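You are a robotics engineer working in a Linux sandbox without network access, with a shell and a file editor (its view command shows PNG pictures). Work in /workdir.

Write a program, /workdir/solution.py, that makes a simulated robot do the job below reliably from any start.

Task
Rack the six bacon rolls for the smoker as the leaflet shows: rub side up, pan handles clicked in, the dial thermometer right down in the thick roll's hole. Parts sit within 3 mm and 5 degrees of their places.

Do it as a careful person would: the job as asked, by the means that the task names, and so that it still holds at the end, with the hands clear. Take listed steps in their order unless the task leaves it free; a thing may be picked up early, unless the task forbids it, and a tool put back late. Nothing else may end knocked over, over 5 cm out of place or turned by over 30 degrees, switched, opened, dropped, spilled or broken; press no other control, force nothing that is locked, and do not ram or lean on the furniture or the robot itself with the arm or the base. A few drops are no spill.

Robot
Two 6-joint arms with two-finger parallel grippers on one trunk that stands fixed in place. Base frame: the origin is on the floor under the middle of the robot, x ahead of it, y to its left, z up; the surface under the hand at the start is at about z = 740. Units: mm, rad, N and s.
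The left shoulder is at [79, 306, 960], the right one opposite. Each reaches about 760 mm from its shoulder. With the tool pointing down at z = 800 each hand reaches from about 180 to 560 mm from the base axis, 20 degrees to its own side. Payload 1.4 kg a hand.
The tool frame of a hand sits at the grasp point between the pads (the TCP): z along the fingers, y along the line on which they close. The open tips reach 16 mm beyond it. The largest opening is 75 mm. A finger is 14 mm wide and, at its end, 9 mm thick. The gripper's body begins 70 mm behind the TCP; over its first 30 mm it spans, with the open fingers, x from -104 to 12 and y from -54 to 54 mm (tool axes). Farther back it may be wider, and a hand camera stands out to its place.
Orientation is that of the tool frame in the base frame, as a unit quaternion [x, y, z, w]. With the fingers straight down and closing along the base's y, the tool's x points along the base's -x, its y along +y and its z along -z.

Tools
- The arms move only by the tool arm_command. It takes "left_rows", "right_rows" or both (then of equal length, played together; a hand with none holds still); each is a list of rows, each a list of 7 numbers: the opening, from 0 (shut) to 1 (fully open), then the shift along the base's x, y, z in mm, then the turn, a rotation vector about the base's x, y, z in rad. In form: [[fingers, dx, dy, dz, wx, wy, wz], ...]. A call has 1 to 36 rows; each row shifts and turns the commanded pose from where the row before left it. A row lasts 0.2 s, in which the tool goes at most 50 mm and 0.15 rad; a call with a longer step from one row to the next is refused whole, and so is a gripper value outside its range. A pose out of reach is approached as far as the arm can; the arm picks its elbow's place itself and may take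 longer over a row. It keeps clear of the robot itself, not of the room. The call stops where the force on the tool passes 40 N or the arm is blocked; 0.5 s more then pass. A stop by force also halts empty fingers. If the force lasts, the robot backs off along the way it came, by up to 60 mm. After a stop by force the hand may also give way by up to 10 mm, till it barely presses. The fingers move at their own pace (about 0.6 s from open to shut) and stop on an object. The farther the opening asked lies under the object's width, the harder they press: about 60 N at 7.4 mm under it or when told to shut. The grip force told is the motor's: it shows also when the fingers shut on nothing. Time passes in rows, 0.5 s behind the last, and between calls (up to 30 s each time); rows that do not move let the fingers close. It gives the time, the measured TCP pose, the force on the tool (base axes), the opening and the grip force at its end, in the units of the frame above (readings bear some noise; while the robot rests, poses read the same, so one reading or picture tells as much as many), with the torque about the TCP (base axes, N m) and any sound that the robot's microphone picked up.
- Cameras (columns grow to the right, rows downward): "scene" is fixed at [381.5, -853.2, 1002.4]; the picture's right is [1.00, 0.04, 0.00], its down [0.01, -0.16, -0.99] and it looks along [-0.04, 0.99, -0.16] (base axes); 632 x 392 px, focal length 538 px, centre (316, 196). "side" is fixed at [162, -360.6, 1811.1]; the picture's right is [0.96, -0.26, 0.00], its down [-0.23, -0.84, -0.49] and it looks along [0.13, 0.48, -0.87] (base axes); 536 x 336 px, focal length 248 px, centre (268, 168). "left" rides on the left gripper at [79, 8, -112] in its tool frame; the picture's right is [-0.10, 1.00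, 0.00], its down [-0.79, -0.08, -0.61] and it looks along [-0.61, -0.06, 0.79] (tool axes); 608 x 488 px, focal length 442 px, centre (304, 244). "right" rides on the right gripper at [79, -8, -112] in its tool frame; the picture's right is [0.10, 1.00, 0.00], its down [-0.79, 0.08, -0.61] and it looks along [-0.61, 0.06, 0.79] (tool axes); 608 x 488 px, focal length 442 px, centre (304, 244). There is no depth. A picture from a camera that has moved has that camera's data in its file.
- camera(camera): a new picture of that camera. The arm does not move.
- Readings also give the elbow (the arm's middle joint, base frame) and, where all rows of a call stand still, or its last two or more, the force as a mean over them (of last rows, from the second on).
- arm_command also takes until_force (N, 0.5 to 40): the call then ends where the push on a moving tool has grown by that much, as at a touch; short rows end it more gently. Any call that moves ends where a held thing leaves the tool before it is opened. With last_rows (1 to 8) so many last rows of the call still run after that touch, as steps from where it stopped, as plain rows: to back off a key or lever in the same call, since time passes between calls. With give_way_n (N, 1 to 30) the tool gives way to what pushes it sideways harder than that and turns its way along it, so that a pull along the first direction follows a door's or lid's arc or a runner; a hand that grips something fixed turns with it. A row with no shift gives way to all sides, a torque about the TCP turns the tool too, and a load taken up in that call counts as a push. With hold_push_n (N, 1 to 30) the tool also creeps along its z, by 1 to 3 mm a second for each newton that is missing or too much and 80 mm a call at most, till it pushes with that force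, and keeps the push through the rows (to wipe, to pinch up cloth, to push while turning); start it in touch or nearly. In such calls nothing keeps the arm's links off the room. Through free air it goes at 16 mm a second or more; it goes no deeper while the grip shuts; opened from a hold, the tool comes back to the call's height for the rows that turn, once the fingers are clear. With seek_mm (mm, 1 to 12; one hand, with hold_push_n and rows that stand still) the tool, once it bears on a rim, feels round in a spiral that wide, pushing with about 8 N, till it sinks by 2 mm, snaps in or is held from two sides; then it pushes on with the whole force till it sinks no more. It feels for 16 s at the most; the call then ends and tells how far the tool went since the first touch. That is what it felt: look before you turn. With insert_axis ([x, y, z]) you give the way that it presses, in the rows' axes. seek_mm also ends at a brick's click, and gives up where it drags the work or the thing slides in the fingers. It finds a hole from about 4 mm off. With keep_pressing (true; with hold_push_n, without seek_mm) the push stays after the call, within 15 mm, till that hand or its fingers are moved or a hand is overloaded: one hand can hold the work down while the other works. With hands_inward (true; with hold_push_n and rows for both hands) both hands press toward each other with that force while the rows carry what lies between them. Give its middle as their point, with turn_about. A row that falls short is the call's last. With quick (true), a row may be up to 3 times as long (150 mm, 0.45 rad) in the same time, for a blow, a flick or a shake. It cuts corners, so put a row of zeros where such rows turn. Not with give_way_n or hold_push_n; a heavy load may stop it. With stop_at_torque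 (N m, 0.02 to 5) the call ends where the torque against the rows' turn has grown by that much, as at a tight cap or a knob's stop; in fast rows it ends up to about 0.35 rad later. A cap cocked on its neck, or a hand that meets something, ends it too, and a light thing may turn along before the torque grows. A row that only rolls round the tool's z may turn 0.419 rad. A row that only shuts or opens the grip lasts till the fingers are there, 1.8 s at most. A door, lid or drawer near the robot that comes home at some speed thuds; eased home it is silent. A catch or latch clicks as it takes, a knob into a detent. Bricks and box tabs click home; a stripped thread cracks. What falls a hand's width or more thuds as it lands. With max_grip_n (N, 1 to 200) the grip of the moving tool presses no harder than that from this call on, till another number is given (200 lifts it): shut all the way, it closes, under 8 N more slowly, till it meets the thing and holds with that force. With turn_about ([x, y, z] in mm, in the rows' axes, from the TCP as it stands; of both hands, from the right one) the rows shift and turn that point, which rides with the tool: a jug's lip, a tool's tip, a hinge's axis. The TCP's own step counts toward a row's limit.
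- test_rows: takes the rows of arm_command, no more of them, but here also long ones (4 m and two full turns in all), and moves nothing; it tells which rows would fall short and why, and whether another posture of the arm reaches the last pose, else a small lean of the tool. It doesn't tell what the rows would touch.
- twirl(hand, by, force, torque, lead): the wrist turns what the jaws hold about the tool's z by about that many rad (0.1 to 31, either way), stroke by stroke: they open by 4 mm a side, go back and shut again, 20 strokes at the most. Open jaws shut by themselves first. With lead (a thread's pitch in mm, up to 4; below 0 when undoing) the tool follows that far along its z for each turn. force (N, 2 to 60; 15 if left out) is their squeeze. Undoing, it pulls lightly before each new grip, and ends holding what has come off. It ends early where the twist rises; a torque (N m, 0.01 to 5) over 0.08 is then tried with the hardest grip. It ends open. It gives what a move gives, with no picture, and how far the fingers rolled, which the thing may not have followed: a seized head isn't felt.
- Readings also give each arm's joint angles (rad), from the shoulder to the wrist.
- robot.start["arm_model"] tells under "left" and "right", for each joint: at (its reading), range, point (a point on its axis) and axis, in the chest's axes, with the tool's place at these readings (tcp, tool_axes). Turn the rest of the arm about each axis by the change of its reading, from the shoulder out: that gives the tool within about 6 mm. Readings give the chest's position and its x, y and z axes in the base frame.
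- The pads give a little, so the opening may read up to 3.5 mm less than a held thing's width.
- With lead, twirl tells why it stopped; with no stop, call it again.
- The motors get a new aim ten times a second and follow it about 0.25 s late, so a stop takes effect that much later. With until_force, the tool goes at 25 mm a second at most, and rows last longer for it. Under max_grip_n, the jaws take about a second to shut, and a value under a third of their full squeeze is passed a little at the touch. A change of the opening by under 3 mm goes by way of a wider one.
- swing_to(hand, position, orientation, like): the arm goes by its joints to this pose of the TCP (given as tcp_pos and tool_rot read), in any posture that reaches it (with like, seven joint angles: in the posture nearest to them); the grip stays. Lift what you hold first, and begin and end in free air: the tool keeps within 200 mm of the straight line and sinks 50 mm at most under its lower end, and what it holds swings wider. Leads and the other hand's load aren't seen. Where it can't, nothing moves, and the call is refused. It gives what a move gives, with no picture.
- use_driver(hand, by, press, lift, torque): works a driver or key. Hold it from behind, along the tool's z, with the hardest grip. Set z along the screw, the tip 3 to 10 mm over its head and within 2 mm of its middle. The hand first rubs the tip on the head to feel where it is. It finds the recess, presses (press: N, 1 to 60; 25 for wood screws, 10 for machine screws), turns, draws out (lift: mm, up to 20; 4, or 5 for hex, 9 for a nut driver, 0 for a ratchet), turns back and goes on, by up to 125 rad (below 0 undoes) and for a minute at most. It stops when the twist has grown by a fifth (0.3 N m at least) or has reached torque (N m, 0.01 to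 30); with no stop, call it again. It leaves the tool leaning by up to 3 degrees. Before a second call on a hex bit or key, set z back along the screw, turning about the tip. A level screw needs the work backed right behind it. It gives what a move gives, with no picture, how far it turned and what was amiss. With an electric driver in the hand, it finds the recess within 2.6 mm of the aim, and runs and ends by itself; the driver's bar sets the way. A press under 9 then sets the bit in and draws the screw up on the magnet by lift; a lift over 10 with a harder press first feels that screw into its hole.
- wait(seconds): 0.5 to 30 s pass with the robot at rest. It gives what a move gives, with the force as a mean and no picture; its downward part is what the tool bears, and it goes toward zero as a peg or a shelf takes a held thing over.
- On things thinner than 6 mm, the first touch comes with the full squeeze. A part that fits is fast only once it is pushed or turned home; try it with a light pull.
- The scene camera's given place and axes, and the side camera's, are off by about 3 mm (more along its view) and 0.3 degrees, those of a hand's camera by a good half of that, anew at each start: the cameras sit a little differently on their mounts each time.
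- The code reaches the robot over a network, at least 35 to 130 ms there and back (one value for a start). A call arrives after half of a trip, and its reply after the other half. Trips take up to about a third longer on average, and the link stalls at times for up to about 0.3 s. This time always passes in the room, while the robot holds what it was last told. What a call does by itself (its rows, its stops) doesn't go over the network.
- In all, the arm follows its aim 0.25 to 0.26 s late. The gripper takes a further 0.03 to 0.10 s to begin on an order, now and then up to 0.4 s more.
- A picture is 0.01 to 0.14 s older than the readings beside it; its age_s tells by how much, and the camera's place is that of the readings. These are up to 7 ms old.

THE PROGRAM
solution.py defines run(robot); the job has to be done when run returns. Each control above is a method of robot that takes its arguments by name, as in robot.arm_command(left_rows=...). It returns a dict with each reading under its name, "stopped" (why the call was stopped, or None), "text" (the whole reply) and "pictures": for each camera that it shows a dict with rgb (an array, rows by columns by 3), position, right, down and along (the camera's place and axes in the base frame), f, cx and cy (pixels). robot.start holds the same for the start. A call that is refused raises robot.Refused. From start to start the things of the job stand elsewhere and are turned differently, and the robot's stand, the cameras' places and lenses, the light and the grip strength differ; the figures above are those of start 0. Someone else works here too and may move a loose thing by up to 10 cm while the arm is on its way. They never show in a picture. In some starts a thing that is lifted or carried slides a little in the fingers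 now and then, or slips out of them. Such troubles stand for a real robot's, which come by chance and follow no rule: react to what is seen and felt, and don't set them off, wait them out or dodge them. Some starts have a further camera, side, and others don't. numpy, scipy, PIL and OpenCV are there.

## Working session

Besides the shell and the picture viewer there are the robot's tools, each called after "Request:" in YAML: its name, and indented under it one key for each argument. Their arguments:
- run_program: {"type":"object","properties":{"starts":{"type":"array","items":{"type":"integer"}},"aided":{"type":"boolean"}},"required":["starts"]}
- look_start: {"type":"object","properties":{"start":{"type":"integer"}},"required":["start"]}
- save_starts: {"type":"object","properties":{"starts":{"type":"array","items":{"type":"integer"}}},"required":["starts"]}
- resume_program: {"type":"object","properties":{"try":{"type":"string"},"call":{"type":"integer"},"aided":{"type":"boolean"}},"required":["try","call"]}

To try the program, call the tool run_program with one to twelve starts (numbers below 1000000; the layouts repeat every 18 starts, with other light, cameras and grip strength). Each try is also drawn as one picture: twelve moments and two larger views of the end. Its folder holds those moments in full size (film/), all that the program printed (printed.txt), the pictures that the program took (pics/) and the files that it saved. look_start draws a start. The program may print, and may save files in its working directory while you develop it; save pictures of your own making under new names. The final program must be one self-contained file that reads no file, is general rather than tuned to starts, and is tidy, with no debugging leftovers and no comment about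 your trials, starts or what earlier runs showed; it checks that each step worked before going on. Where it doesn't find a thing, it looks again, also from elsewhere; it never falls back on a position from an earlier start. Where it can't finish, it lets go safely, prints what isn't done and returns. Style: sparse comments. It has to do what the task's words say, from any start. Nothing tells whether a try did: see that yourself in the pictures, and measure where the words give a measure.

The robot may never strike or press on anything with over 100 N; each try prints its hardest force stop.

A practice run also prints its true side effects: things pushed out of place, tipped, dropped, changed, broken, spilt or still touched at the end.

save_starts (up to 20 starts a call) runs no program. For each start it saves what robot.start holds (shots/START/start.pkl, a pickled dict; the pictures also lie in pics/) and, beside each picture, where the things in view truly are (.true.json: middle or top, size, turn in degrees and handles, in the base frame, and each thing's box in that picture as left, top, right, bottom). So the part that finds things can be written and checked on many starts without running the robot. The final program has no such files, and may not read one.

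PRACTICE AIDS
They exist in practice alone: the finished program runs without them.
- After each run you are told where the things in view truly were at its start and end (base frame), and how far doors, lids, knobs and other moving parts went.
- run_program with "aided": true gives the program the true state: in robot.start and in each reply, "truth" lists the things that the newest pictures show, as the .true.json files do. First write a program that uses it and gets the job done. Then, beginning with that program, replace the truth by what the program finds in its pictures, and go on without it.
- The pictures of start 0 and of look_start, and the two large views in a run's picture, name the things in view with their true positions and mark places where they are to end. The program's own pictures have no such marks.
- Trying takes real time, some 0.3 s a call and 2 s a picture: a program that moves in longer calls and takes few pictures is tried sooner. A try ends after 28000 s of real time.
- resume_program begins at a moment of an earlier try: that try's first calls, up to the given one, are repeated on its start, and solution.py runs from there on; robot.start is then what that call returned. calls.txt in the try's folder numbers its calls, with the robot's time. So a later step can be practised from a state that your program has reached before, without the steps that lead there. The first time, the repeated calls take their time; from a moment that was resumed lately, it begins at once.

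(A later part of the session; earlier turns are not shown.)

View /workdir/tmp/m.png

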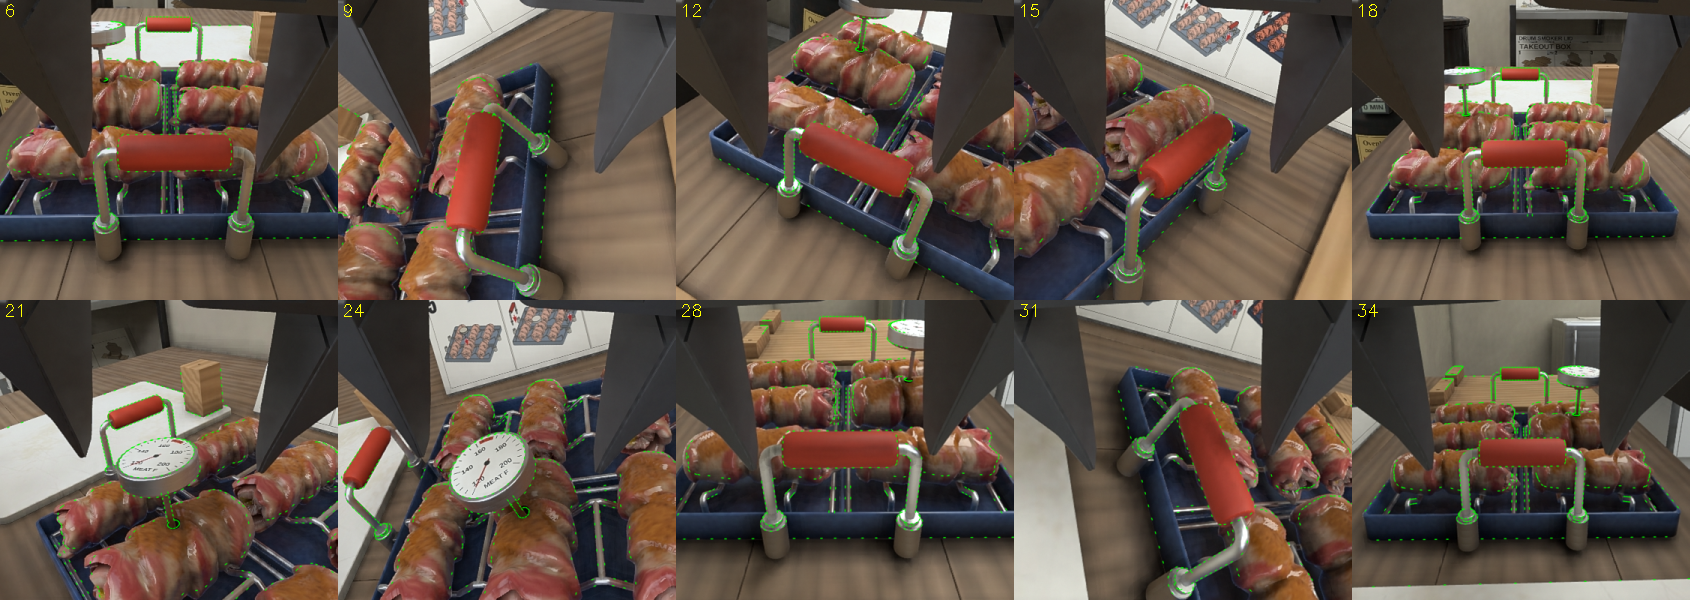

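```bash
cd /workdir && wc -l src/*.py dev/*.py && cat src/a_base.py src/b_shapes.py
```

```text
   173 src/a_base.py
   229 src/b_shapes.py
   303 src/c_vision.py
   289 src/d_world.py
   103 src/e_plan.py
   203 src/f_hands.py
   141 src/g_job.py
    35 dev/ba.py
     7 dev/build.py
     7 dev/ed.py
    43 dev/explore_head.py
    89 dev/geo.py
    30 dev/kin0.py
     8 dev/layouts.py
  1480 dev/main.py
    40 dev/replay.py
    27 dev/resume.py
    75 dev/rollbuild.py
    11 dev/rolltable.py
    30 dev/sfm.py
    75 dev/tail.py
    27 dev/util.py
  3425 total
"""Racks six bacon rolls in the drip pan, sets the thermometer and clicks in the handles.

Known shapes are matched to the hand cameras' pictures. A Kalman filter turns the matches into
poses of the things and into corrections of the arms' readings. Units: mm, rad, N.
"""
import itertools
import re
from dataclasses import dataclass, field

import cv2
import numpy as np
from scipy.ndimage import gaussian_filter1d, maximum_filter1d
from scipy.spatial.transform import Rotation

TABLE = 740.0
SIDE = {"left": 1, "right": -1}
FULL_OPENING = 75.0


class Stuck(Exception):
    """The job cannot go on."""


# ---------------------------------------------------------------- poses (4 x 4, or stacks of them)

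def pose(R=np.eye(3), p=(0, 0, 0)):
    R, p = np.asarray(R, float), np.asarray(p, float)
    M = np.zeros(np.broadcast_shapes(R.shape[:-2], p.shape[:-1]) + (4, 4))
    M[..., :3, :3], M[..., :3, 3], M[..., 3, 3] = R, p, 1
    return M


def shift(x=0, y=0, z=0):
    return pose(p=(x, y, z))


def turn(axis, angle):
    i, j = (axis + 1) % 3, (axis + 2) % 3
    M = pose(p=np.zeros(np.shape(angle) + (3,)))
    M[..., i, i] = M[..., j, j] = np.cos(angle)
    M[..., j, i], M[..., i, j] = np.sin(angle), -np.sin(angle)
    return M


def rx(angle):
    return turn(0, angle)


def ry(angle):
    return turn(1, angle)


def rz(angle):
    return turn(2, angle)


def degrees(first, last, step):
    return np.radians(np.arange(first, last + step / 2, step))


def inv(M):
    R = M[..., :3, :3].swapaxes(-1, -2)
    return pose(R, -(R @ M[..., :3, 3:])[..., 0])


def apply(M, points):
    return points @ M[..., :3, :3].swapaxes(-1, -2) + M[..., None, :3, 3]


def chain(*stacks):
    """All products of one pose from each stack."""
    out = np.eye(4)[None]
    for stack in stacks:
        out = (out[:, None] @ np.reshape(stack, (-1, 4, 4))).reshape(-1, 4, 4)
    return out


def twist(v):
    v = np.array(v, float)
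    return pose(Rotation.from_rotvec(v[..., 3:]).as_matrix(), v[..., :3])


def untwist(M):
    return np.concatenate([M[..., :3, 3], Rotation.from_matrix(M[..., :3, :3]).as_rotvec()], -1)


def adjoint(M):
    R = M[:3, :3]
    return np.block([[R, np.cross(M[:3, 3], R.T).T], [np.zeros((3, 3)), R]])


def gap(A, B):
    """Distance and angle between two poses."""
    v = untwist(inv(A) @ B)
    return norm(v[..., :3]), norm(v[..., 3:])


def norm(v):
    return np.linalg.norm(v, axis=-1)


def unit(v):
    return v / np.maximum(norm(v), 1e-9)[..., None]


def ramp(x, low, high):
    return np.clip((x - low) / (high - low), 0, 1)


def grid(*axes):
    return np.array(list(itertools.product(*axes)), float)


def spread(*sigmas):
    return np.diag(np.square(np.hstack(sigmas), dtype=float))


# ---------------------------------------------------------------- the arms

DOWN = ry(np.pi)
JOINT_LOW = np.array([-2.58, -1.536, 0.38, -1.536, -1.536, -2.059])
JOINT_HIGH = np.array([2.58, 2.059, 3.054, 1.536, 1.536, 2.059])
WRIST_TO_TCP = (43.8, 0, 166.4)
CAMERA = {hand: pose(p=(79, 7.7 * s, -112.4)) @ rz(s * 0.0974) @ ry(-0.6585) @ rz(np.pi / 2)
          for hand, s in SIDE.items()}


def shoulder(hand):
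    return np.array([60, 300 * SIDE[hand], 960.0])


def forward(hand, q):
    q = np.moveaxis(q, -1, 0)
    return (shift(*shoulder(hand)) @ rz(q[0]) @ shift(20) @ ry(q[1]) @ shift(z=264) @ ry(q[2])
            @ shift(-60, 0, 245) @ ry(q[3]) @ shift(z=73.9) @ rx(q[4]) @ rz(q[5])
            @ shift(*WRIST_TO_TCP))


def backward(hand, M):
    """Joint angles for tool poses; out of reach, the elbow's angle falls below its limit."""
    wrist = M[..., :3, 3] - M[..., :3, :3] @ WRIST_TO_TCP - shoulder(hand)
    q0 = np.arctan2(wrist[..., 1], wrist[..., 0])
    A = rz(-q0) @ M
    pitch = np.arctan2(A[..., 0, 2], A[..., 2, 2]) % (2 * np.pi)
    r = norm(wrist[..., :2]) - 20 - 73.9 * np.sin(pitch)
    z = wrist[..., 2] - 73.9 * np.cos(pitch)
    upper, fore = 264, np.hypot(245, 60)
    c = (r * r + z * z - upper ** 2 - fore ** 2) / (2 * upper * fore)
    bend = np.arccos(np.clip(c, -1, 1))
    q1 = np.arctan2(r, z) - np.arctan2(fore * np.sin(bend), upper + fore * np.cos(bend))
    q2 = bend + np.arctan2(60, 245) - 100 * np.maximum(c - 1, 0)
    return np.stack([q0, q1, q2, pitch - q1 - q2, -np.arcsin(np.clip(A[..., 1, 2], -1, 1)),
                     np.arctan2(A[..., 1, 0], A[..., 1, 1])], -1)


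def joint_room(q):
    return np.minimum(q - JOINT_LOW, JOINT_HIGH - q).min(-1)


def finger(opening, side, tip):
    """Points on one wedge-shaped finger, in the tool frame."""
    z = np.array([16, 9, 2, -5, -12, -19, -26, -33, -39, -45, -52, -70])
    back = np.interp(-z, (-16, 30, 52), (-7, -50, -104))
    thickness = np.interp(-z, (-16, 0, 52), (tip, 9, 23))
    return np.vstack([np.c_[x, side * (opening / 2 + y), z] for y in (0 * z, thickness)
                      for x in (7 - np.minimum(z, 0) / 25, back, back / 2)])


def hand_points(hand, opening):
    palm = grid(np.linspace(-104, 12, 6), np.linspace(-56, 56, 6), [-70])
    wrist = grid((-104, -46, 12), (-56, 0, 56), (-100, -135))
    camera = apply(CAMERA[hand], grid((-22, 0, 22), (-20, 0, 20), (-24, 4)))
    return np.vstack([finger(opening, 1, 9), finger(opening, -1, 9), palm, wrist, camera])


# ---------------------------------------------------------------- the things' shapes
# A row of edges: point, tangent, the two faces' normals, colour step outward, wire radius, and
# whether it shows only as an outline. A box: middle, half size, corner radius.

UP = (0, 0, 1)
BLUE_INSIDE, BRIGHT_INSIDE, DARK_INSIDE = (0, .7, 0), (-.7, .7, 0), (.7, 0, 0)


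def edge_rows(points, tangent, face=(0, 0, 0), other=None, step=(0, 0, 0), radius=0, outline=0):
    parts = points, tangent, face, face if other is None else other, step
    n = len(points)
    return np.hstack([np.broadcast_to(p, (n, 3)) for p in parts] + [[[radius, outline]] * n])


def line(a, b, n, **kind):
    a, b = np.array(a, float), np.array(b, float)
    return edge_rows(a + np.linspace(0, 1, n + 2)[1:-1, None] * (b - a), unit(b - a), **kind)


def circle(middle, r, n, face=UP, rim=False, **kind):
    axes = rz(np.arange(n) * 2 * np.pi / n)[:, :3]
    return edge_rows(middle + r * axes[..., 0], axes[..., 1] * face[2], face=face,
                     other=axes[..., 0] if rim else None, **kind)


def rectangle(middle, x, y, n, top=True, **kind):
    corners = np.add(middle, [(x, -y, 0), (x, y, 0), (-x, y, 0), (-x, -y, 0)])
    return np.vstack([line(a, b, n, face=np.cross(unit(b - a), UP), other=UP if top else None,
                           **kind) for a, b in zip(corners, np.roll(corners, -1, 0))])


def moved_edges(M, edges):
    directions = edges[:, 3:12].reshape(-1, 3, 3) @ M[:3, :3].T
    return np.c_[apply(M, edges[:, :3]), directions.reshape(-1, 9), edges[:, 12:]]


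def border(x, y, z, n):
    return rectangle((0, 0, z), x, y, n)[:, :3]


def plate_marks(colour, x, y, z):
    return [(colour, 1, border(x - 9, y - 9, z, 6)), (colour, -1, border(x + 9, y + 9, z, 6)),
            (colour, 1, grid((-x / 2, 0, x / 2), (-y / 2, 0, y / 2), [z]))]


@dataclass(eq=False)
class Shape:
    name: str
    count: int
    edges: np.ndarray
    boxes: list
    marks: list                 # (colour, weight, points) by which it is searched for
    rests: list                 # (pose, its uncertainty) in which it is searched for
    period: float = 180         # degrees of yaw after which its marks repeat
    two_way: bool = False       # the same when turned end for end
    variants: np.ndarray = None  # turns of the thing that its marks do not tell apart
    blur: tuple = (.15, .003)   # mm and rad that a match cannot beat
    good: float = .65           # least quality of a match
    solid: bool = True
    skin: np.ndarray = None     # surface points, normals and colours
    grasps: np.ndarray = None   # tool poses in the thing's frame
    widths: np.ndarray = None
    dislike: np.ndarray = 0     # cost of each grasp
    squeeze: float = 200
    depth: float = 12           # how far it goes down into its place
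    glimpse: float = .2         # least share of it that must be in sight for a match
    hull: np.ndarray = field(init=False)

    def __post_init__(self):
        self.boxes = np.array(self.boxes, float)
        self.hull = np.vstack([b[:3] + grid(*[np.linspace(-h, h, int(2 + h / 14))
                                              for h in b[3:6] - b[6] / 4]) for b in self.boxes])
        if self.variants is None:
            self.variants = np.eye(4)[None]
        if self.grasps is not None:
            self.widths = np.broadcast_to(self.widths, len(self.grasps))


FLAT = (12, 12, .1, .001, .001, .12)
LOOSE = (8, 8, 10, .25, .25, .2)
QUARTERS = rz(degrees(0, 270, 90))
HEADINGS = QUARTERS[::2]
PITCHES = ry(degrees(-52.5, 52.5, 7.5))
SOCKETS = grid((-40, 40), (-139, 139), [29.5])
PAN_FLOOR = 4
BLOCK = np.array([135, -90, 80])
HANDLE_BLOCKS = grid([136], (-75, 75), [36])


def pan_shape():
    edges = [rectangle((0, 0, 22.6), 123, 128, 26, step=BLUE_INSIDE, outline=1),
             rectangle((0, 0, .9), 122.4, 126.4, 26, top=False, step=BLUE_INSIDE)]
    edges += [circle(s, 7.5, 12, step=BRIGHT_INSIDE) for s in SOCKETS]
    edges += [circle(s - (0, 0, 1.4), 3, 8, step=DARK_INSIDE) for s in SOCKETS]
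    boxes = [(0, 0, 2, 122, 126, 2, 0)] + [(x, y, 15, 7.5, 7.5, 15, 2) for x, y, _ in SOCKETS]
    for s in (-1, 1):
        boxes += [(121.3 * s, 0, 11.3, 1.7, 128, 11.3, 0), (0, 126.3 * s, 11.3, 123, 1.7, 11.3, 0)]
    return Shape("pan", 1, np.vstack(edges), boxes, plate_marks("blue", 123, 128, 12),
                 [(shift(z=TABLE), FLAT)], period=90, two_way=True, variants=QUARTERS[:2],
                 blur=(.15, .001), glimpse=.06)


def rack_board_shape():
    edges = [rectangle((0, 0, 8.7), 165, 140, 14, outline=1)]
    edges += [rectangle(b, 13, 55, 5) for b in HANDLE_BLOCKS]
    boxes = [(0, 0, 5, 165, 140, 5, 0)] + [(x, y, 23, 13, 55, 13, 0) for x, y, _ in HANDLE_BLOCKS]
    return Shape("rack board", 1, np.vstack(edges), boxes, plate_marks("wood", 165, 140, 9),
                 [(shift(z=TABLE), FLAT)], variants=QUARTERS, blur=(.5, .003), good=.75)


def meat_board_shape():
    edges = [rectangle((0, 0, 9.5), 165, 122.5, 14, step=BRIGHT_INSIDE, outline=1),
             rectangle(BLOCK - (0, 0, 70), 20, 20, 4, top=False, step=DARK_INSIDE)]
    for x, y in grid((-1, 1), (-1, 1)):
        corner = BLOCK + (20 * x, 20 * y, 0)
        edges.append(line(corner - (0, 0, 70), corner, 5, face=(x, 0, 0), other=(0, y, 0),
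                          outline=1))
    boxes = [(0, 0, 5, 165, 122.5, 5, 0), (*BLOCK[:2], 45, 20, 20, 35, 0)]
    return Shape("meat board", 1, np.vstack(edges), boxes, plate_marks("white", 165, 122.5, 9),
                 [(shift(z=TABLE), FLAT)], variants=HEADINGS, blur=(.5, .003), good=.75)


def rack_shape():
    wires, boxes = [], []
    for s in (-1, 1):
        wires += [((55 * s, -119.2, 2), (55 * s, 119.2, 2), 18),
                  ((-55, 119.2 * s, 2), (55, 119.2 * s, 2), 8),
                  ((-27, 39 * s, 25), (27, 39 * s, 25), 5)]
        boxes += [(55 * s, 0, 2, 2, 121, 2, 2), (0, 119.2 * s, 2, 57, 2, 2, 2),
                  (0, 39 * s, 24, 29, 3, 3, 2), (27 * s, 0, 11.8, 2, 100, 2, 2),
                  (0, 117 * s, 14, 29, 3, 13, 2)]
        for y in (-78, 0, 78):
            wires.append(((27 * s, y - 16.3, 11.8), (27 * s, y + 16.3, 11.8), 4))
            wires += [((27 * s, y + 16.3 * u, 11.8), (27 * s, y + 39 * u, 25), 3) for u in (-1, 1)]
    edges = np.vstack([line(*w, radius=2) for w in wires])
    marks = [("steel", 1, edges[:, :3]),
             ("steel", -1, grid((-42, 0, 42), np.linspace(-100, 100, 8), [6]))]
    leaning = [ry(a) @ DOWN @ shift(z=-8.5 - 5 * abs(np.sin(a))) for a in degrees(-40, 40, 5)]
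    grasps = chain(shift(z=11.8) @ rz(np.pi / 2), HEADINGS, leaning)
    return Shape("rack", 2, edges, boxes, marks,
                 [(shift(z=TABLE + 10), (6, 6, .5, .004, .004, .08)), (shift(z=TABLE + 8), LOOSE)],
                 two_way=True, blur=(.2, .002), solid=False, grasps=grasps, widths=58, depth=19, glimpse=.1)


def handle_shape(end=28, bend=9, collar=23.5, grip=72, wire=3):
    edges = [line((-end, 0, grip), (end, 0, grip), 12, radius=9.5)]
    boxes = [(0, 0, grip, end, 9.5, 9.5, 8)]
    for M in HEADINGS:
        face = shift(end, 0, grip) @ ry(np.pi / 2)
        ends = np.vstack([circle((0, 0, 0), 8, 14), circle((0, 0, -1.5), 9.5, 14, outline=1)])
        slope = unit((ends[:, :3] * (1, 1, 0)) / 9 + UP)
        ends[:14, 9:12] = ends[14:, 6:9] = slope[:14]
        ends[14:, 9:12] = unit(ends[14:, :3] * (1, 1, 0))
        ends[:14, 16] = 1
        arc = apply(shift(40 - bend, 0, grip - bend) @ ry(degrees(0, 90, 30)), [(0, 0, bend)])[:, 0]
        leg = [moved_edges(face, ends), circle((40, 0, collar), 5.9, 12),
               line((40, 0, collar), (40, 0, grip - bend), 9, radius=wire),
               line((40, 0, 2), (40, 0, 21), 4, radius=wire)]
        leg += [line(a, b, 1, radius=wire) for a, b in zip(arc, arc[1:])]
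        edges.append(moved_edges(M, np.vstack(leg)))
        boxes.append((40 * M[0, 0], 0, 37, 3, 3, 37, 3))
    marks = [("red", 1, grid(np.linspace(-26, 26, 6), (-4, 4), [grip])),
             ("red", -.5, border(38, 17, grip, 4))]
    grasps = chain(shift(z=grip), rx(degrees(-100, 100, 10)), HEADINGS, PITCHES,
                   DOWN @ shift(z=-6))
    rests = [(shift(z=TABLE + 14), (8, 8, 1, .05, .02, .2))]
    return Shape("handle", 2, np.vstack(edges), boxes, marks, rests, two_way=True,
                 blur=(.25, .005), good=.5, grasps=grasps, widths=19, depth=22,
                 dislike=4 * ramp(abs(grasps[:, 0, 2]), .05, .4))


def thermometer_shape():
    under = (0, 0, -1)
    edges = [circle((0, 0, -.7), 23.3, 32, rim=True, outline=1), circle((0, 0, 0), 21.5, 32),
             circle((0, 0, -11), 23.3, 32, face=under, rim=True, outline=1),
             line((0, 0, -19), (0, 0, -76), 16, radius=2)]
    boxes = [(0, 0, -6, 23.5, 10, 6, 2), (0, 0, -6, 10, 23.5, 6, 2), (0, 0, -6, 19, 19, 6, 2),
             (0, 0, -46, 2, 2, 35, 2)]
    marks = [("white", 1, circle((0, 0, 0), 15, 12)[:, :3]),
             ("white", -1, circle((0, 0, 0), 29, 12)[:, :3])]
    grasps = chain(shift(z=-6), rz(degrees(0, 345, 15)), ry(degrees(-100, 100, 10)),
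                   DOWN @ shift(z=-8))
    return Shape("thermometer", 1, np.vstack(edges), boxes, marks,
                 [(shift(z=TABLE + 99), (6, 6, 1, .03, .03, .01))], period=0, blur=(.2, .008),
                 grasps=grasps, widths=47, dislike=8 * ramp(grasps[:, 2, 0], -.4, .1), squeeze=30,
                 depth=33)


# The slim roll on a capsule-shaped grid, from its open end on and from its top round:
# distance from the capsule's spine, orange and red. Each character is a level from "0" up.
ROLL_TABLE = """
@@ROLL@@
"""


def roll_shape(name, count, scale, edges):
    rows = np.array([[[ord(c) - ord("0") for c in part] for part in row.split()]
                     for row in ROLL_TABLE.replace("~", "\\").strip().splitlines()])
    n, _, m = rows.shape
    arc = ((np.arange(n) + .5) / n - .5) * (60 + 20 * np.pi)
    spine = np.clip(arc, -30, 30)
    way = chain(rx(-np.arange(m) * 2 * np.pi / m), ry((arc - spine) / 20))[:, :3, 2]
    points = way.reshape(m, n, 3).swapaxes(0, 1) * (10 + .3 * rows[:, 0, :, None])
    points[..., 0] += spine[:, None]
    points *= scale
    normals = unit(np.cross(np.gradient(points, axis=0),
                            np.roll(points, -1, 1) - np.roll(points, 1, 1)))
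    skin = np.dstack([points, normals, 1.6 * rows[:, 1], .7 * rows[:, 2] - 12]).reshape(-1, 8)
    half = np.multiply((51, 21.3, 18), scale)
    marks = [("meat", 1, grid(np.linspace(-42, 40, 7), (-11, 0, 11), [6]) * scale),
             ("meat", -.5, border(half[0] + 12, half[1] + 10, 0, 5))]
    grasps = chain(rx(degrees(-180, 172.5, 7.5)), HEADINGS, PITCHES, DOWN @ shift(z=-7))
    widths = 2 * np.hypot(half[1] * grasps[:, 1, 1], half[2] * grasps[:, 2, 1])
    rests = [(shift(z=TABLE + 9 + half[2]), (6, 6, 7, .25, .12, .15))]
    variants = chain(HEADINGS, rx(np.radians([0, 40, -40, 80, -80, 130, -130, 180])))
    return Shape(name, count, edges, [(0, 0, 0, *half, .6 * half[2])], marks, rests,
                 variants=variants[np.argsort(-variants[:, 2, 2], kind="stable")],
                 blur=(.3, .012), good=.6, skin=skin, grasps=grasps, widths=widths,
                 dislike=(grasps[:, 2, 1] / .4) ** 2, squeeze=22)


HOLE_TOP = 21
PAN, RACK_BOARD, MEAT_BOARD = pan_shape(), rack_board_shape(), meat_board_shape()
RACK, HANDLE, THERMOMETER = rack_shape(), handle_shape(), thermometer_shape()
SLIM = roll_shape("slim roll", 5, (1, 1, 1), np.zeros((0, 17)))
THICK = roll_shape("thick roll", 1, (1.058, 1.275, 1.275),
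                   circle((0, 0, HOLE_TOP), 3.6, 12, step=DARK_INSIDE))
```

```bash
cd /workdir && cat src/c_vision.py
```

```text
# ---------------------------------------------------------------- matching shapes to a picture

def sample(image, uv):
    uv = uv.astype(np.float32)
    flat = uv.reshape(len(uv), -1, 2)
    out = cv2.remap(image, flat, None, cv2.INTER_LINEAR, borderMode=cv2.BORDER_REPLICATE)
    return out.reshape(uv.shape[:-1] + image.shape[2:])


class Lens:
    """A hand camera's projection and the part of its picture that the gripper hides."""

    def __init__(self, data, hand, opening):
        self.hand, self.opening, self.f = hand, opening, data["f"]
        self.centre = np.array([data["cx"], data["cy"]]) - .5
        blind, layers = np.zeros(data["rgb"].shape[:2], np.uint8), []
        for part in (grid((-104, 12), (-62, 62), (-67, -100)), finger(opening, 1, 3),
                     finger(opening, -1, 3)):
            uv = self.project(apply(inv(CAMERA[hand]), part))
            cv2.fillConvexPoly(blind, cv2.convexHull(uv.astype(np.int32)), 1)
            wide = cv2.dilate(blind, np.ones((13, 13)))
            wide[[0, -1]] = wide[:, [0, -1]] = 1
            layers.append(cv2.distanceTransform(1 - wide, cv2.DIST_L2, 3))
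        self.room = np.dstack([layers[2], layers[0]])

    def project(self, X):
        return X[..., :2] / np.maximum(X[..., 2:], 1) * self.f + self.centre

    def room_at(self, uv, X):
        """Pixels to the nearest blind part; the fingers do not hide what is before them."""
        x, y, z = np.moveaxis(apply(CAMERA[self.hand], X), -1, 0)
        before = (z < 25) & ((x > 11) | (x > -12) & (abs(y) < self.opening / 2 + 3))
        return np.where(before, *np.moveaxis(sample(self.room, uv), -1, 0)[::-1])

    def shows(self, X, margin=3):
        return (self.room_at(self.project(X), X) > margin) & (X[..., 2] > 30)

    def flow(self, M, points):
        """How the points' pixels move with a small twist of the thing."""
        X = apply(M, points)
        d = (M[:2, :3] - (X[:, :2] / X[:, 2:])[..., None] * M[2, :3]) * self.f / X[:, 2:, None]
        return np.concatenate([d, np.cross(points[:, None], d)], 2)


class Picture(Lens):
    def __init__(self, data, hand, opening):
        super().__init__(data, hand, opening)
        rgb = data["rgb"].astype(np.float32)
        grey = rgb[-60:, 150:-150].mean((0, 1))
        r, g, b = np.moveaxis(rgb * (grey.mean() / grey) * (62 / grey.mean()) ** .7, 2, 0)
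        light = (r + g + b) / 3 + 12
        # Channels: brightness, orange against blue, red against green.
        self.colour = np.dstack([40 * np.log(light / 74), 90 * (r - b) / light,
                                 45 * (r + b - 2 * g) / light])
        self.blurred = {}

    def chroma(self, pixels):
        level = round(2 * np.log2(max(pixels, .7)))
        if level not in self.blurred:
            self.blurred[level] = cv2.GaussianBlur(self.colour[..., 1:], (0, 0), 2 ** (level / 2))
        return self.blurred[level]

    def likeness(self, colour):
        """From -1 to 1 for each pixel, 0 where it does not tell."""
        light, orange, red = np.moveaxis(cv2.GaussianBlur(self.colour, (0, 0), 1), 2, 0)
        meat = np.maximum(ramp(orange, 55, 70), ramp(red, 5, 11) * ramp(orange, 15, 30))
        if colour == "steel":
            tint = cv2.morphologyEx(abs(orange), cv2.MORPH_BLACKHAT, np.ones((15, 15)))
            like = cv2.dilate(ramp(tint, 8, 22), np.ones((5, 5)))
        else:
            like = {"blue": ramp(-orange, 5, 25), "meat": meat,
                    "red": ramp(red, 20, 30) * ramp(orange, 65, 85),
                    "white": np.maximum(ramp(light, 15, 28) * ramp(-abs(orange - 5), -25, -15),
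                                        meat / 2),
                    "wood": ramp(light, 8, 20) * ramp(orange, 15, 40) * (1 - meat)}[colour]
        return ((2 * like - 1) * (self.room[..., 0] > 0)).astype(np.float32)


def hidden(X, frames, halves):
    """Whether boxes (camera in each box's frame, half sizes) stand in front of points."""
    origin = frames[:, :3, 3]
    rays = np.einsum("mij,nj->nmi", frames[:, :3, :3], X) + 1e-9
    a, b = (-halves - origin) / rays, (halves - origin) / rays
    near, far = np.minimum(a, b).max(-1), np.maximum(a, b).min(-1)
    return ((near < far) & (near > 0) & (near < 1 - 3 / norm(X)[:, None])).any(1)


def outline(picture, skin, M):
    """Edges where a smooth thing's surface turns out of sight."""
    X = apply(M, skin[:, :3])
    uv = picture.project(X)
    uv -= uv.mean(0)
    axes, _, _ = np.linalg.svd(uv.T @ uv)
    flat = uv @ axes
    flat /= flat.std(0)
    sector = np.floor(np.arctan2(flat[:, 0], flat[:, 1]) * 24 / np.pi)
    order = np.lexsort((-norm(flat), sector))
    pick = order[np.unique(sector[order], return_index=True)[1]]
    sight = unit(X[pick]) @ M[:3, :3]
    tangent = np.cross(skin[pick, 3:6], sight)
    return edge_rows(skin[pick, :3], unit(tangent))[norm(tangent) > .9]


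class View:
    """What the picture holds around a shape's edges and skin, for a pose in the camera."""

    def __init__(self, picture, shape, M, blockers, reach):
        self.picture, self.reach, self.scale = picture, reach, picture.f / norm(M[:3, 3])
        edges, eye = shape.edges, inv(M)[:3, 3]
        if shape.skin is not None:
            edges = np.vstack([edges, outline(picture, shape.skin, M)])
        elif shape.solid:
            own = inv(M @ pose(p=shape.boxes[:, :3])), np.maximum(shape.boxes[:, 3:6] - 1.5, .1)
            blockers = [np.concatenate(pair) for pair in zip(blockers, own)]

        def in_sight(points, margin):
            X = apply(M, points)
            return picture.shows(X, margin) & ~hidden(X, *blockers)

        sight = unit(eye - edges[:, :3])
        a, b = (sight * edges[:, 6:9]).sum(1), (sight * edges[:, 9:12]).sum(1)
        facing = np.where(edges[:, 16] > 0, a * b < 0,
                          (np.maximum(a, b) > .08) | ~edges[:, 6:9].any(1))
        along = (sight * edges[:, 3:6]).sum(1, keepdims=True)
        facing &= abs(along[:, 0]) < .99
        front = edges[:, :3] + 1.3 * edges[:, 15:16] * unit(sight - along * edges[:, 3:6])
        self.edges = edges[facing & in_sight(front, 3 + edges[:, 15] * self.scale)]
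        self.share = len(self.edges) / max(facing.sum(), 1)
        self.skin = None
        if shape.skin is not None:
            slant = (unit(eye - shape.skin[:, :3]) * shape.skin[:, 3:6]).sum(1)
            keep = (slant > .35) & in_sight(shape.skin[:, :3], 2 * self.scale)
            self.share = keep.sum() / (slant > .35).sum()
            if keep.sum() < 30:
                self.edges = self.edges[:0]
            self.skin, self.slant = shape.skin[keep], slant[keep]
        self.empty = len(self.edges) < 8
        if not self.empty:
            self.read_edges(M)
            if self.skin is not None:
                self.skin_uv = picture.project(apply(M, self.skin[:, :3]))
                self.skin_flow = picture.flow(M, self.skin[:, :3])

    def read_edges(self, M):
        """Edge strength across each edge, at half-pixel offsets within reach."""
        picture, edges = self.picture, self.edges
        X = apply(M, edges[:, :3])
        uv, flow = picture.project(X), picture.flow(M, edges[:, :3])
        along = unit((flow[..., :3] @ edges[:, 3:6, None])[..., 0])
        across = along[:, ::-1] * (1, -1)
        self.flow = (across[:, None] @ flow)[:, 0]
        ray = picture.project(X + edges[:, 15:16] * unit(np.cross(X, edges[:, 3:6] @ M[:3, :3].T)))
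        half = abs(((ray - uv) * across).sum(1))
        span = int(self.reach + half.max() + 5)
        line_uv = uv[:, None] + np.arange(-span, span + .1, .5)[:, None] * across[:, None]
        colour = sum(sample(picture.colour, line_uv + k * along[:, None]) for k in (-1.5, 0, 1.5))
        slope = gaussian_filter1d(colour, 1.4, axis=1, order=1) * 2 / 3
        step = edges[:, None, 12:15]
        strength = np.where(step.any(2), np.maximum(-(slope * step).sum(2), 0), norm(slope))
        strength = np.sqrt(strength * (picture.room_at(line_uv, X[:, None]) > 0) + 1) - 1
        self.offsets = np.arange(-self.reach, self.reach + .1, .5)
        row = np.arange(len(edges))[:, None] + 0 * self.offsets
        sides = [sample(strength.astype(np.float32),
                        np.dstack([2 * (self.offsets + s * half[:, None] + span), row]))
                 for s in (-1, 1)]
        self.strength = np.sqrt(sides[0] * sides[1])

    def best_twist(self, S):
        """Searches the twists that S allows, by rounds of random trials."""
        rng, L = np.random.default_rng(0), np.linalg.cholesky(S)
        J, rows = self.flow @ L, np.arange(len(self.flow))
        contrast = self.strength - gaussian_filter1d(self.strength, 16, axis=1)
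        trials = rng.normal(size=(1500, 6)) * .9
        for width in (5, 3.5, 2.5, 1.5, 1):
            wide = gaussian_filter1d(maximum_filter1d(contrast, int(2 * width) + 1), width)
            wide[:, [0, -1]] = 0
            index = np.rint(2 * (trials @ J.T + self.reach)).astype(int)
            score = wide[rows, index.clip(0, wide.shape[1] - 1)].sum(1) - (trials ** 2).sum(1)
            if self.skin is not None:
                some = slice(None, None, 1 + len(self.skin) // 130)
                uv = self.skin_uv[some] + np.tensordot(trials @ L.T, self.skin_flow[some], (1, 2))
                miss = sample(self.picture.chroma(2 * self.scale), uv) - self.skin[some, 6:]
                score += 200 * np.exp(-.5 * ((miss / (18, 6)) ** 2).sum(2)).mean(1)
            best = trials[np.argsort(-score)[:40]]
            step = np.linalg.cholesky(np.linalg.inv(4 * J.T @ J / len(J) / width ** 2
                                                    + 4 * np.eye(6)))
            trials = np.vstack([best, best.repeat(30, 0) + rng.normal(size=(1200, 6)) @ step.T])
        return L @ best[0]

    def equations(self, tolerance):
        """Normal equations for a twist towards the picture, and the match's quality."""
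        s, rows = self.strength, np.arange(len(self.edges))
        peak = np.zeros_like(s)
        peak[:, 1:-1] = s[:, 1:-1] * (s[:, 1:-1] >= np.maximum(s[:, :-2], s[:, 2:]))
        k = (peak * np.exp(-.5 * (self.offsets / 1.5 / tolerance) ** 2)).argmax(1)
        k = k.clip(1, s.shape[1] - 2)
        a, b, c = s[rows, k - 1], peak[rows, k], s[rows, k + 1]
        miss = self.offsets[k] + np.clip(.25 * (a - c) / np.minimum(a - 2 * b + c, -1e-6), -.3, .3)
        noise = max(.6, (.1 if self.skin is None else .5) * self.scale)
        weight = ramp(b, .3, 1.8) / (1 + (miss / max(tolerance, 1.5 * noise)) ** 2) ** 2
        J = self.flow * (weight / noise ** 2)[:, None]
        H, g = J.T @ self.flow, J.T @ miss
        quality = np.mean(ramp(b, .3, 1.2) * np.exp(-.5 * (miss / 2 / noise) ** 2))
        if self.skin is None:
            return H, g, quality
        image, likeness = self.picture.chroma(1.3 * self.scale), []
        seen = sample(image, self.skin_uv)
        slope = np.stack([sample(image, self.skin_uv + d) - sample(image, self.skin_uv - d)
                          for d in np.eye(2)], 2) / 2
        for channel, noise in enumerate((9, 2.5)):
            known, got = self.skin[:, 6 + channel], seen[:, channel]
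            J = (slope[:, channel, None] @ self.skin_flow)[:, 0]
            miss = known - got
            weight = self.slant / (1 + ((miss - np.median(miss)) / 1.5 / noise) ** 2)
            # The light may shift and scale each colour.
            light = np.c_[np.ones(len(known)), known, self.skin[:, 3:6]]
            both = np.c_[J, miss]
            both -= light @ np.linalg.solve(light.T * weight @ light + np.diag([0, 1e3, 5, 5, 5]),
                                            light.T * weight @ both)
            normal = both.T * weight @ both / noise ** 2 / 4
            H, g = H + normal[:6, :6], g + normal[:6, 6]
            likeness.append(1 - np.mean(np.minimum(miss ** 2, 3 * known.var() + 9 * noise ** 2))
                            / (2 * known.var() + 2 * noise ** 2))
        return H, g, .3 * quality + .7 * np.mean(likeness)


@dataclass
class Match:
    pose: np.ndarray            # in the camera
    covariance: np.ndarray
    quality: float
    share: float                # how much of the thing is in sight


def match(picture, shape, guess, S, blockers, least_share):
    """Fits a shape near a guess with covariance S; None if too little of it is in sight."""
    M, view = guess, View(picture, shape, guess, blockers, 6)
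    if view.empty or view.share < least_share:
        return None
    blur = np.sqrt(np.percentile((view.flow @ S * view.flow).sum(1), 90))
    for part in (1, .6, .25) if blur > 15 else (1, .25):
        if blur * part > 2 and not view.empty:
            view = View(picture, shape, M, blockers, int(min(3 * blur * part + 6, 60)))
            if not view.empty:
                M = M @ twist(view.best_twist(S * part ** 2))
    prior = np.linalg.inv(S)
    for tolerance in (4, 2.5, 1.5, 1.2, 1) + (1, 1) * (shape.skin is not None):
        view = View(picture, shape, M, blockers, 9)
        if view.empty:
            return None
        H, g, quality = view.equations(tolerance)
        last = M
        M = M @ twist(np.linalg.solve(H + prior, g - prior @ untwist(inv(guess) @ M)))
    R = np.linalg.inv(H + spread([1 / 40] * 3, [1 / .4] * 3))
    depth = last[:3, 3] @ last[:3, :3] * shape.blur[1] / 2
    floor = spread([shape.blur[0]] * 3, [shape.blur[1]] * 3)
    floor[:3, :3] += np.outer(depth, depth)
    measured = last @ twist(R @ g)
    return Match(measured, R + floor, quality, view.share)


def scan(picture, camera, shape, rest, taken, number):
    """The likeliest poses of a shape that lies somewhere as in rest, away from taken points."""
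    marks = [(colour, weight, p) for colour, weight, points in shape.marks
             for p in apply(rest, points)]
    radius = max(norm(p[:2]) for _, _, p in marks)
    cell = 3 if radius < 150 else 5
    pad = int(radius / cell) + 2
    floor = grid(np.arange(120, 800, 20), np.arange(-740, 760, 20), [TABLE])
    X = apply(inv(camera), floor)
    floor = floor[picture.shows(X) & (X[:, 2] < 700), :2]
    if not len(floor):
        return []
    corner = floor.min(0) - pad * cell
    size = (np.ptp(floor, axis=0) / cell).astype(int) + 2 * pad + 1
    likeness = {colour: picture.likeness(colour) for colour, _, _ in shape.marks}
    K = np.array([[picture.f, 0, picture.centre[0]], [0, picture.f, picture.centre[1]], [0, 0, 1]])
    layers = {}
    for colour, z in {(colour, round(p[2] / 4)) for colour, _, p in marks}:
        plane = (inv(camera) @ shift(*corner, 4 * z))[:3, [1, 0, 3]] * (cell, cell, 1)
        layers[colour, z] = cv2.warpPerspective(cv2.GaussianBlur(likeness[colour], (0, 0), 1.5),
                                                K @ plane, size[::-1].tolist(),
                                                flags=cv2.INTER_LINEAR | cv2.WARP_INVERSE_MAP)
    step = min(110 * cell / radius, 10)
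    yaws = degrees(0, max(shape.period - step, 0), step)
    scores = np.zeros((len(yaws), size[0] - 2 * pad, size[1] - 2 * pad), np.float32)
    for score, R in zip(scores, rz(yaws)):
        for colour, weight, p in marks:
            i, j = np.rint(R[:2, :2] @ p[:2] / cell).astype(int) + pad
            score += weight * layers[colour, round(p[2] / 4)][i:i + len(score),
                                                              j:j + score.shape[1]]
    best, which = scores.max(0) / sum(abs(m[1]) for m in marks), scores.argmax(0)
    xy = corner + cell * (pad + np.moveaxis(np.indices(best.shape), 0, -1))
    for point in taken:
        best[norm(xy - point[:2]) < 25] = 0
    found = []
    while len(found) < number and best.max() > .3:
        i = np.unravel_index(best.argmax(), best.shape)
        found.append(shift(*xy[i]) @ rz(yaws[which[i]]) @ rest)
        best[norm(xy - xy[i]) < 35] = 0
    return found
```

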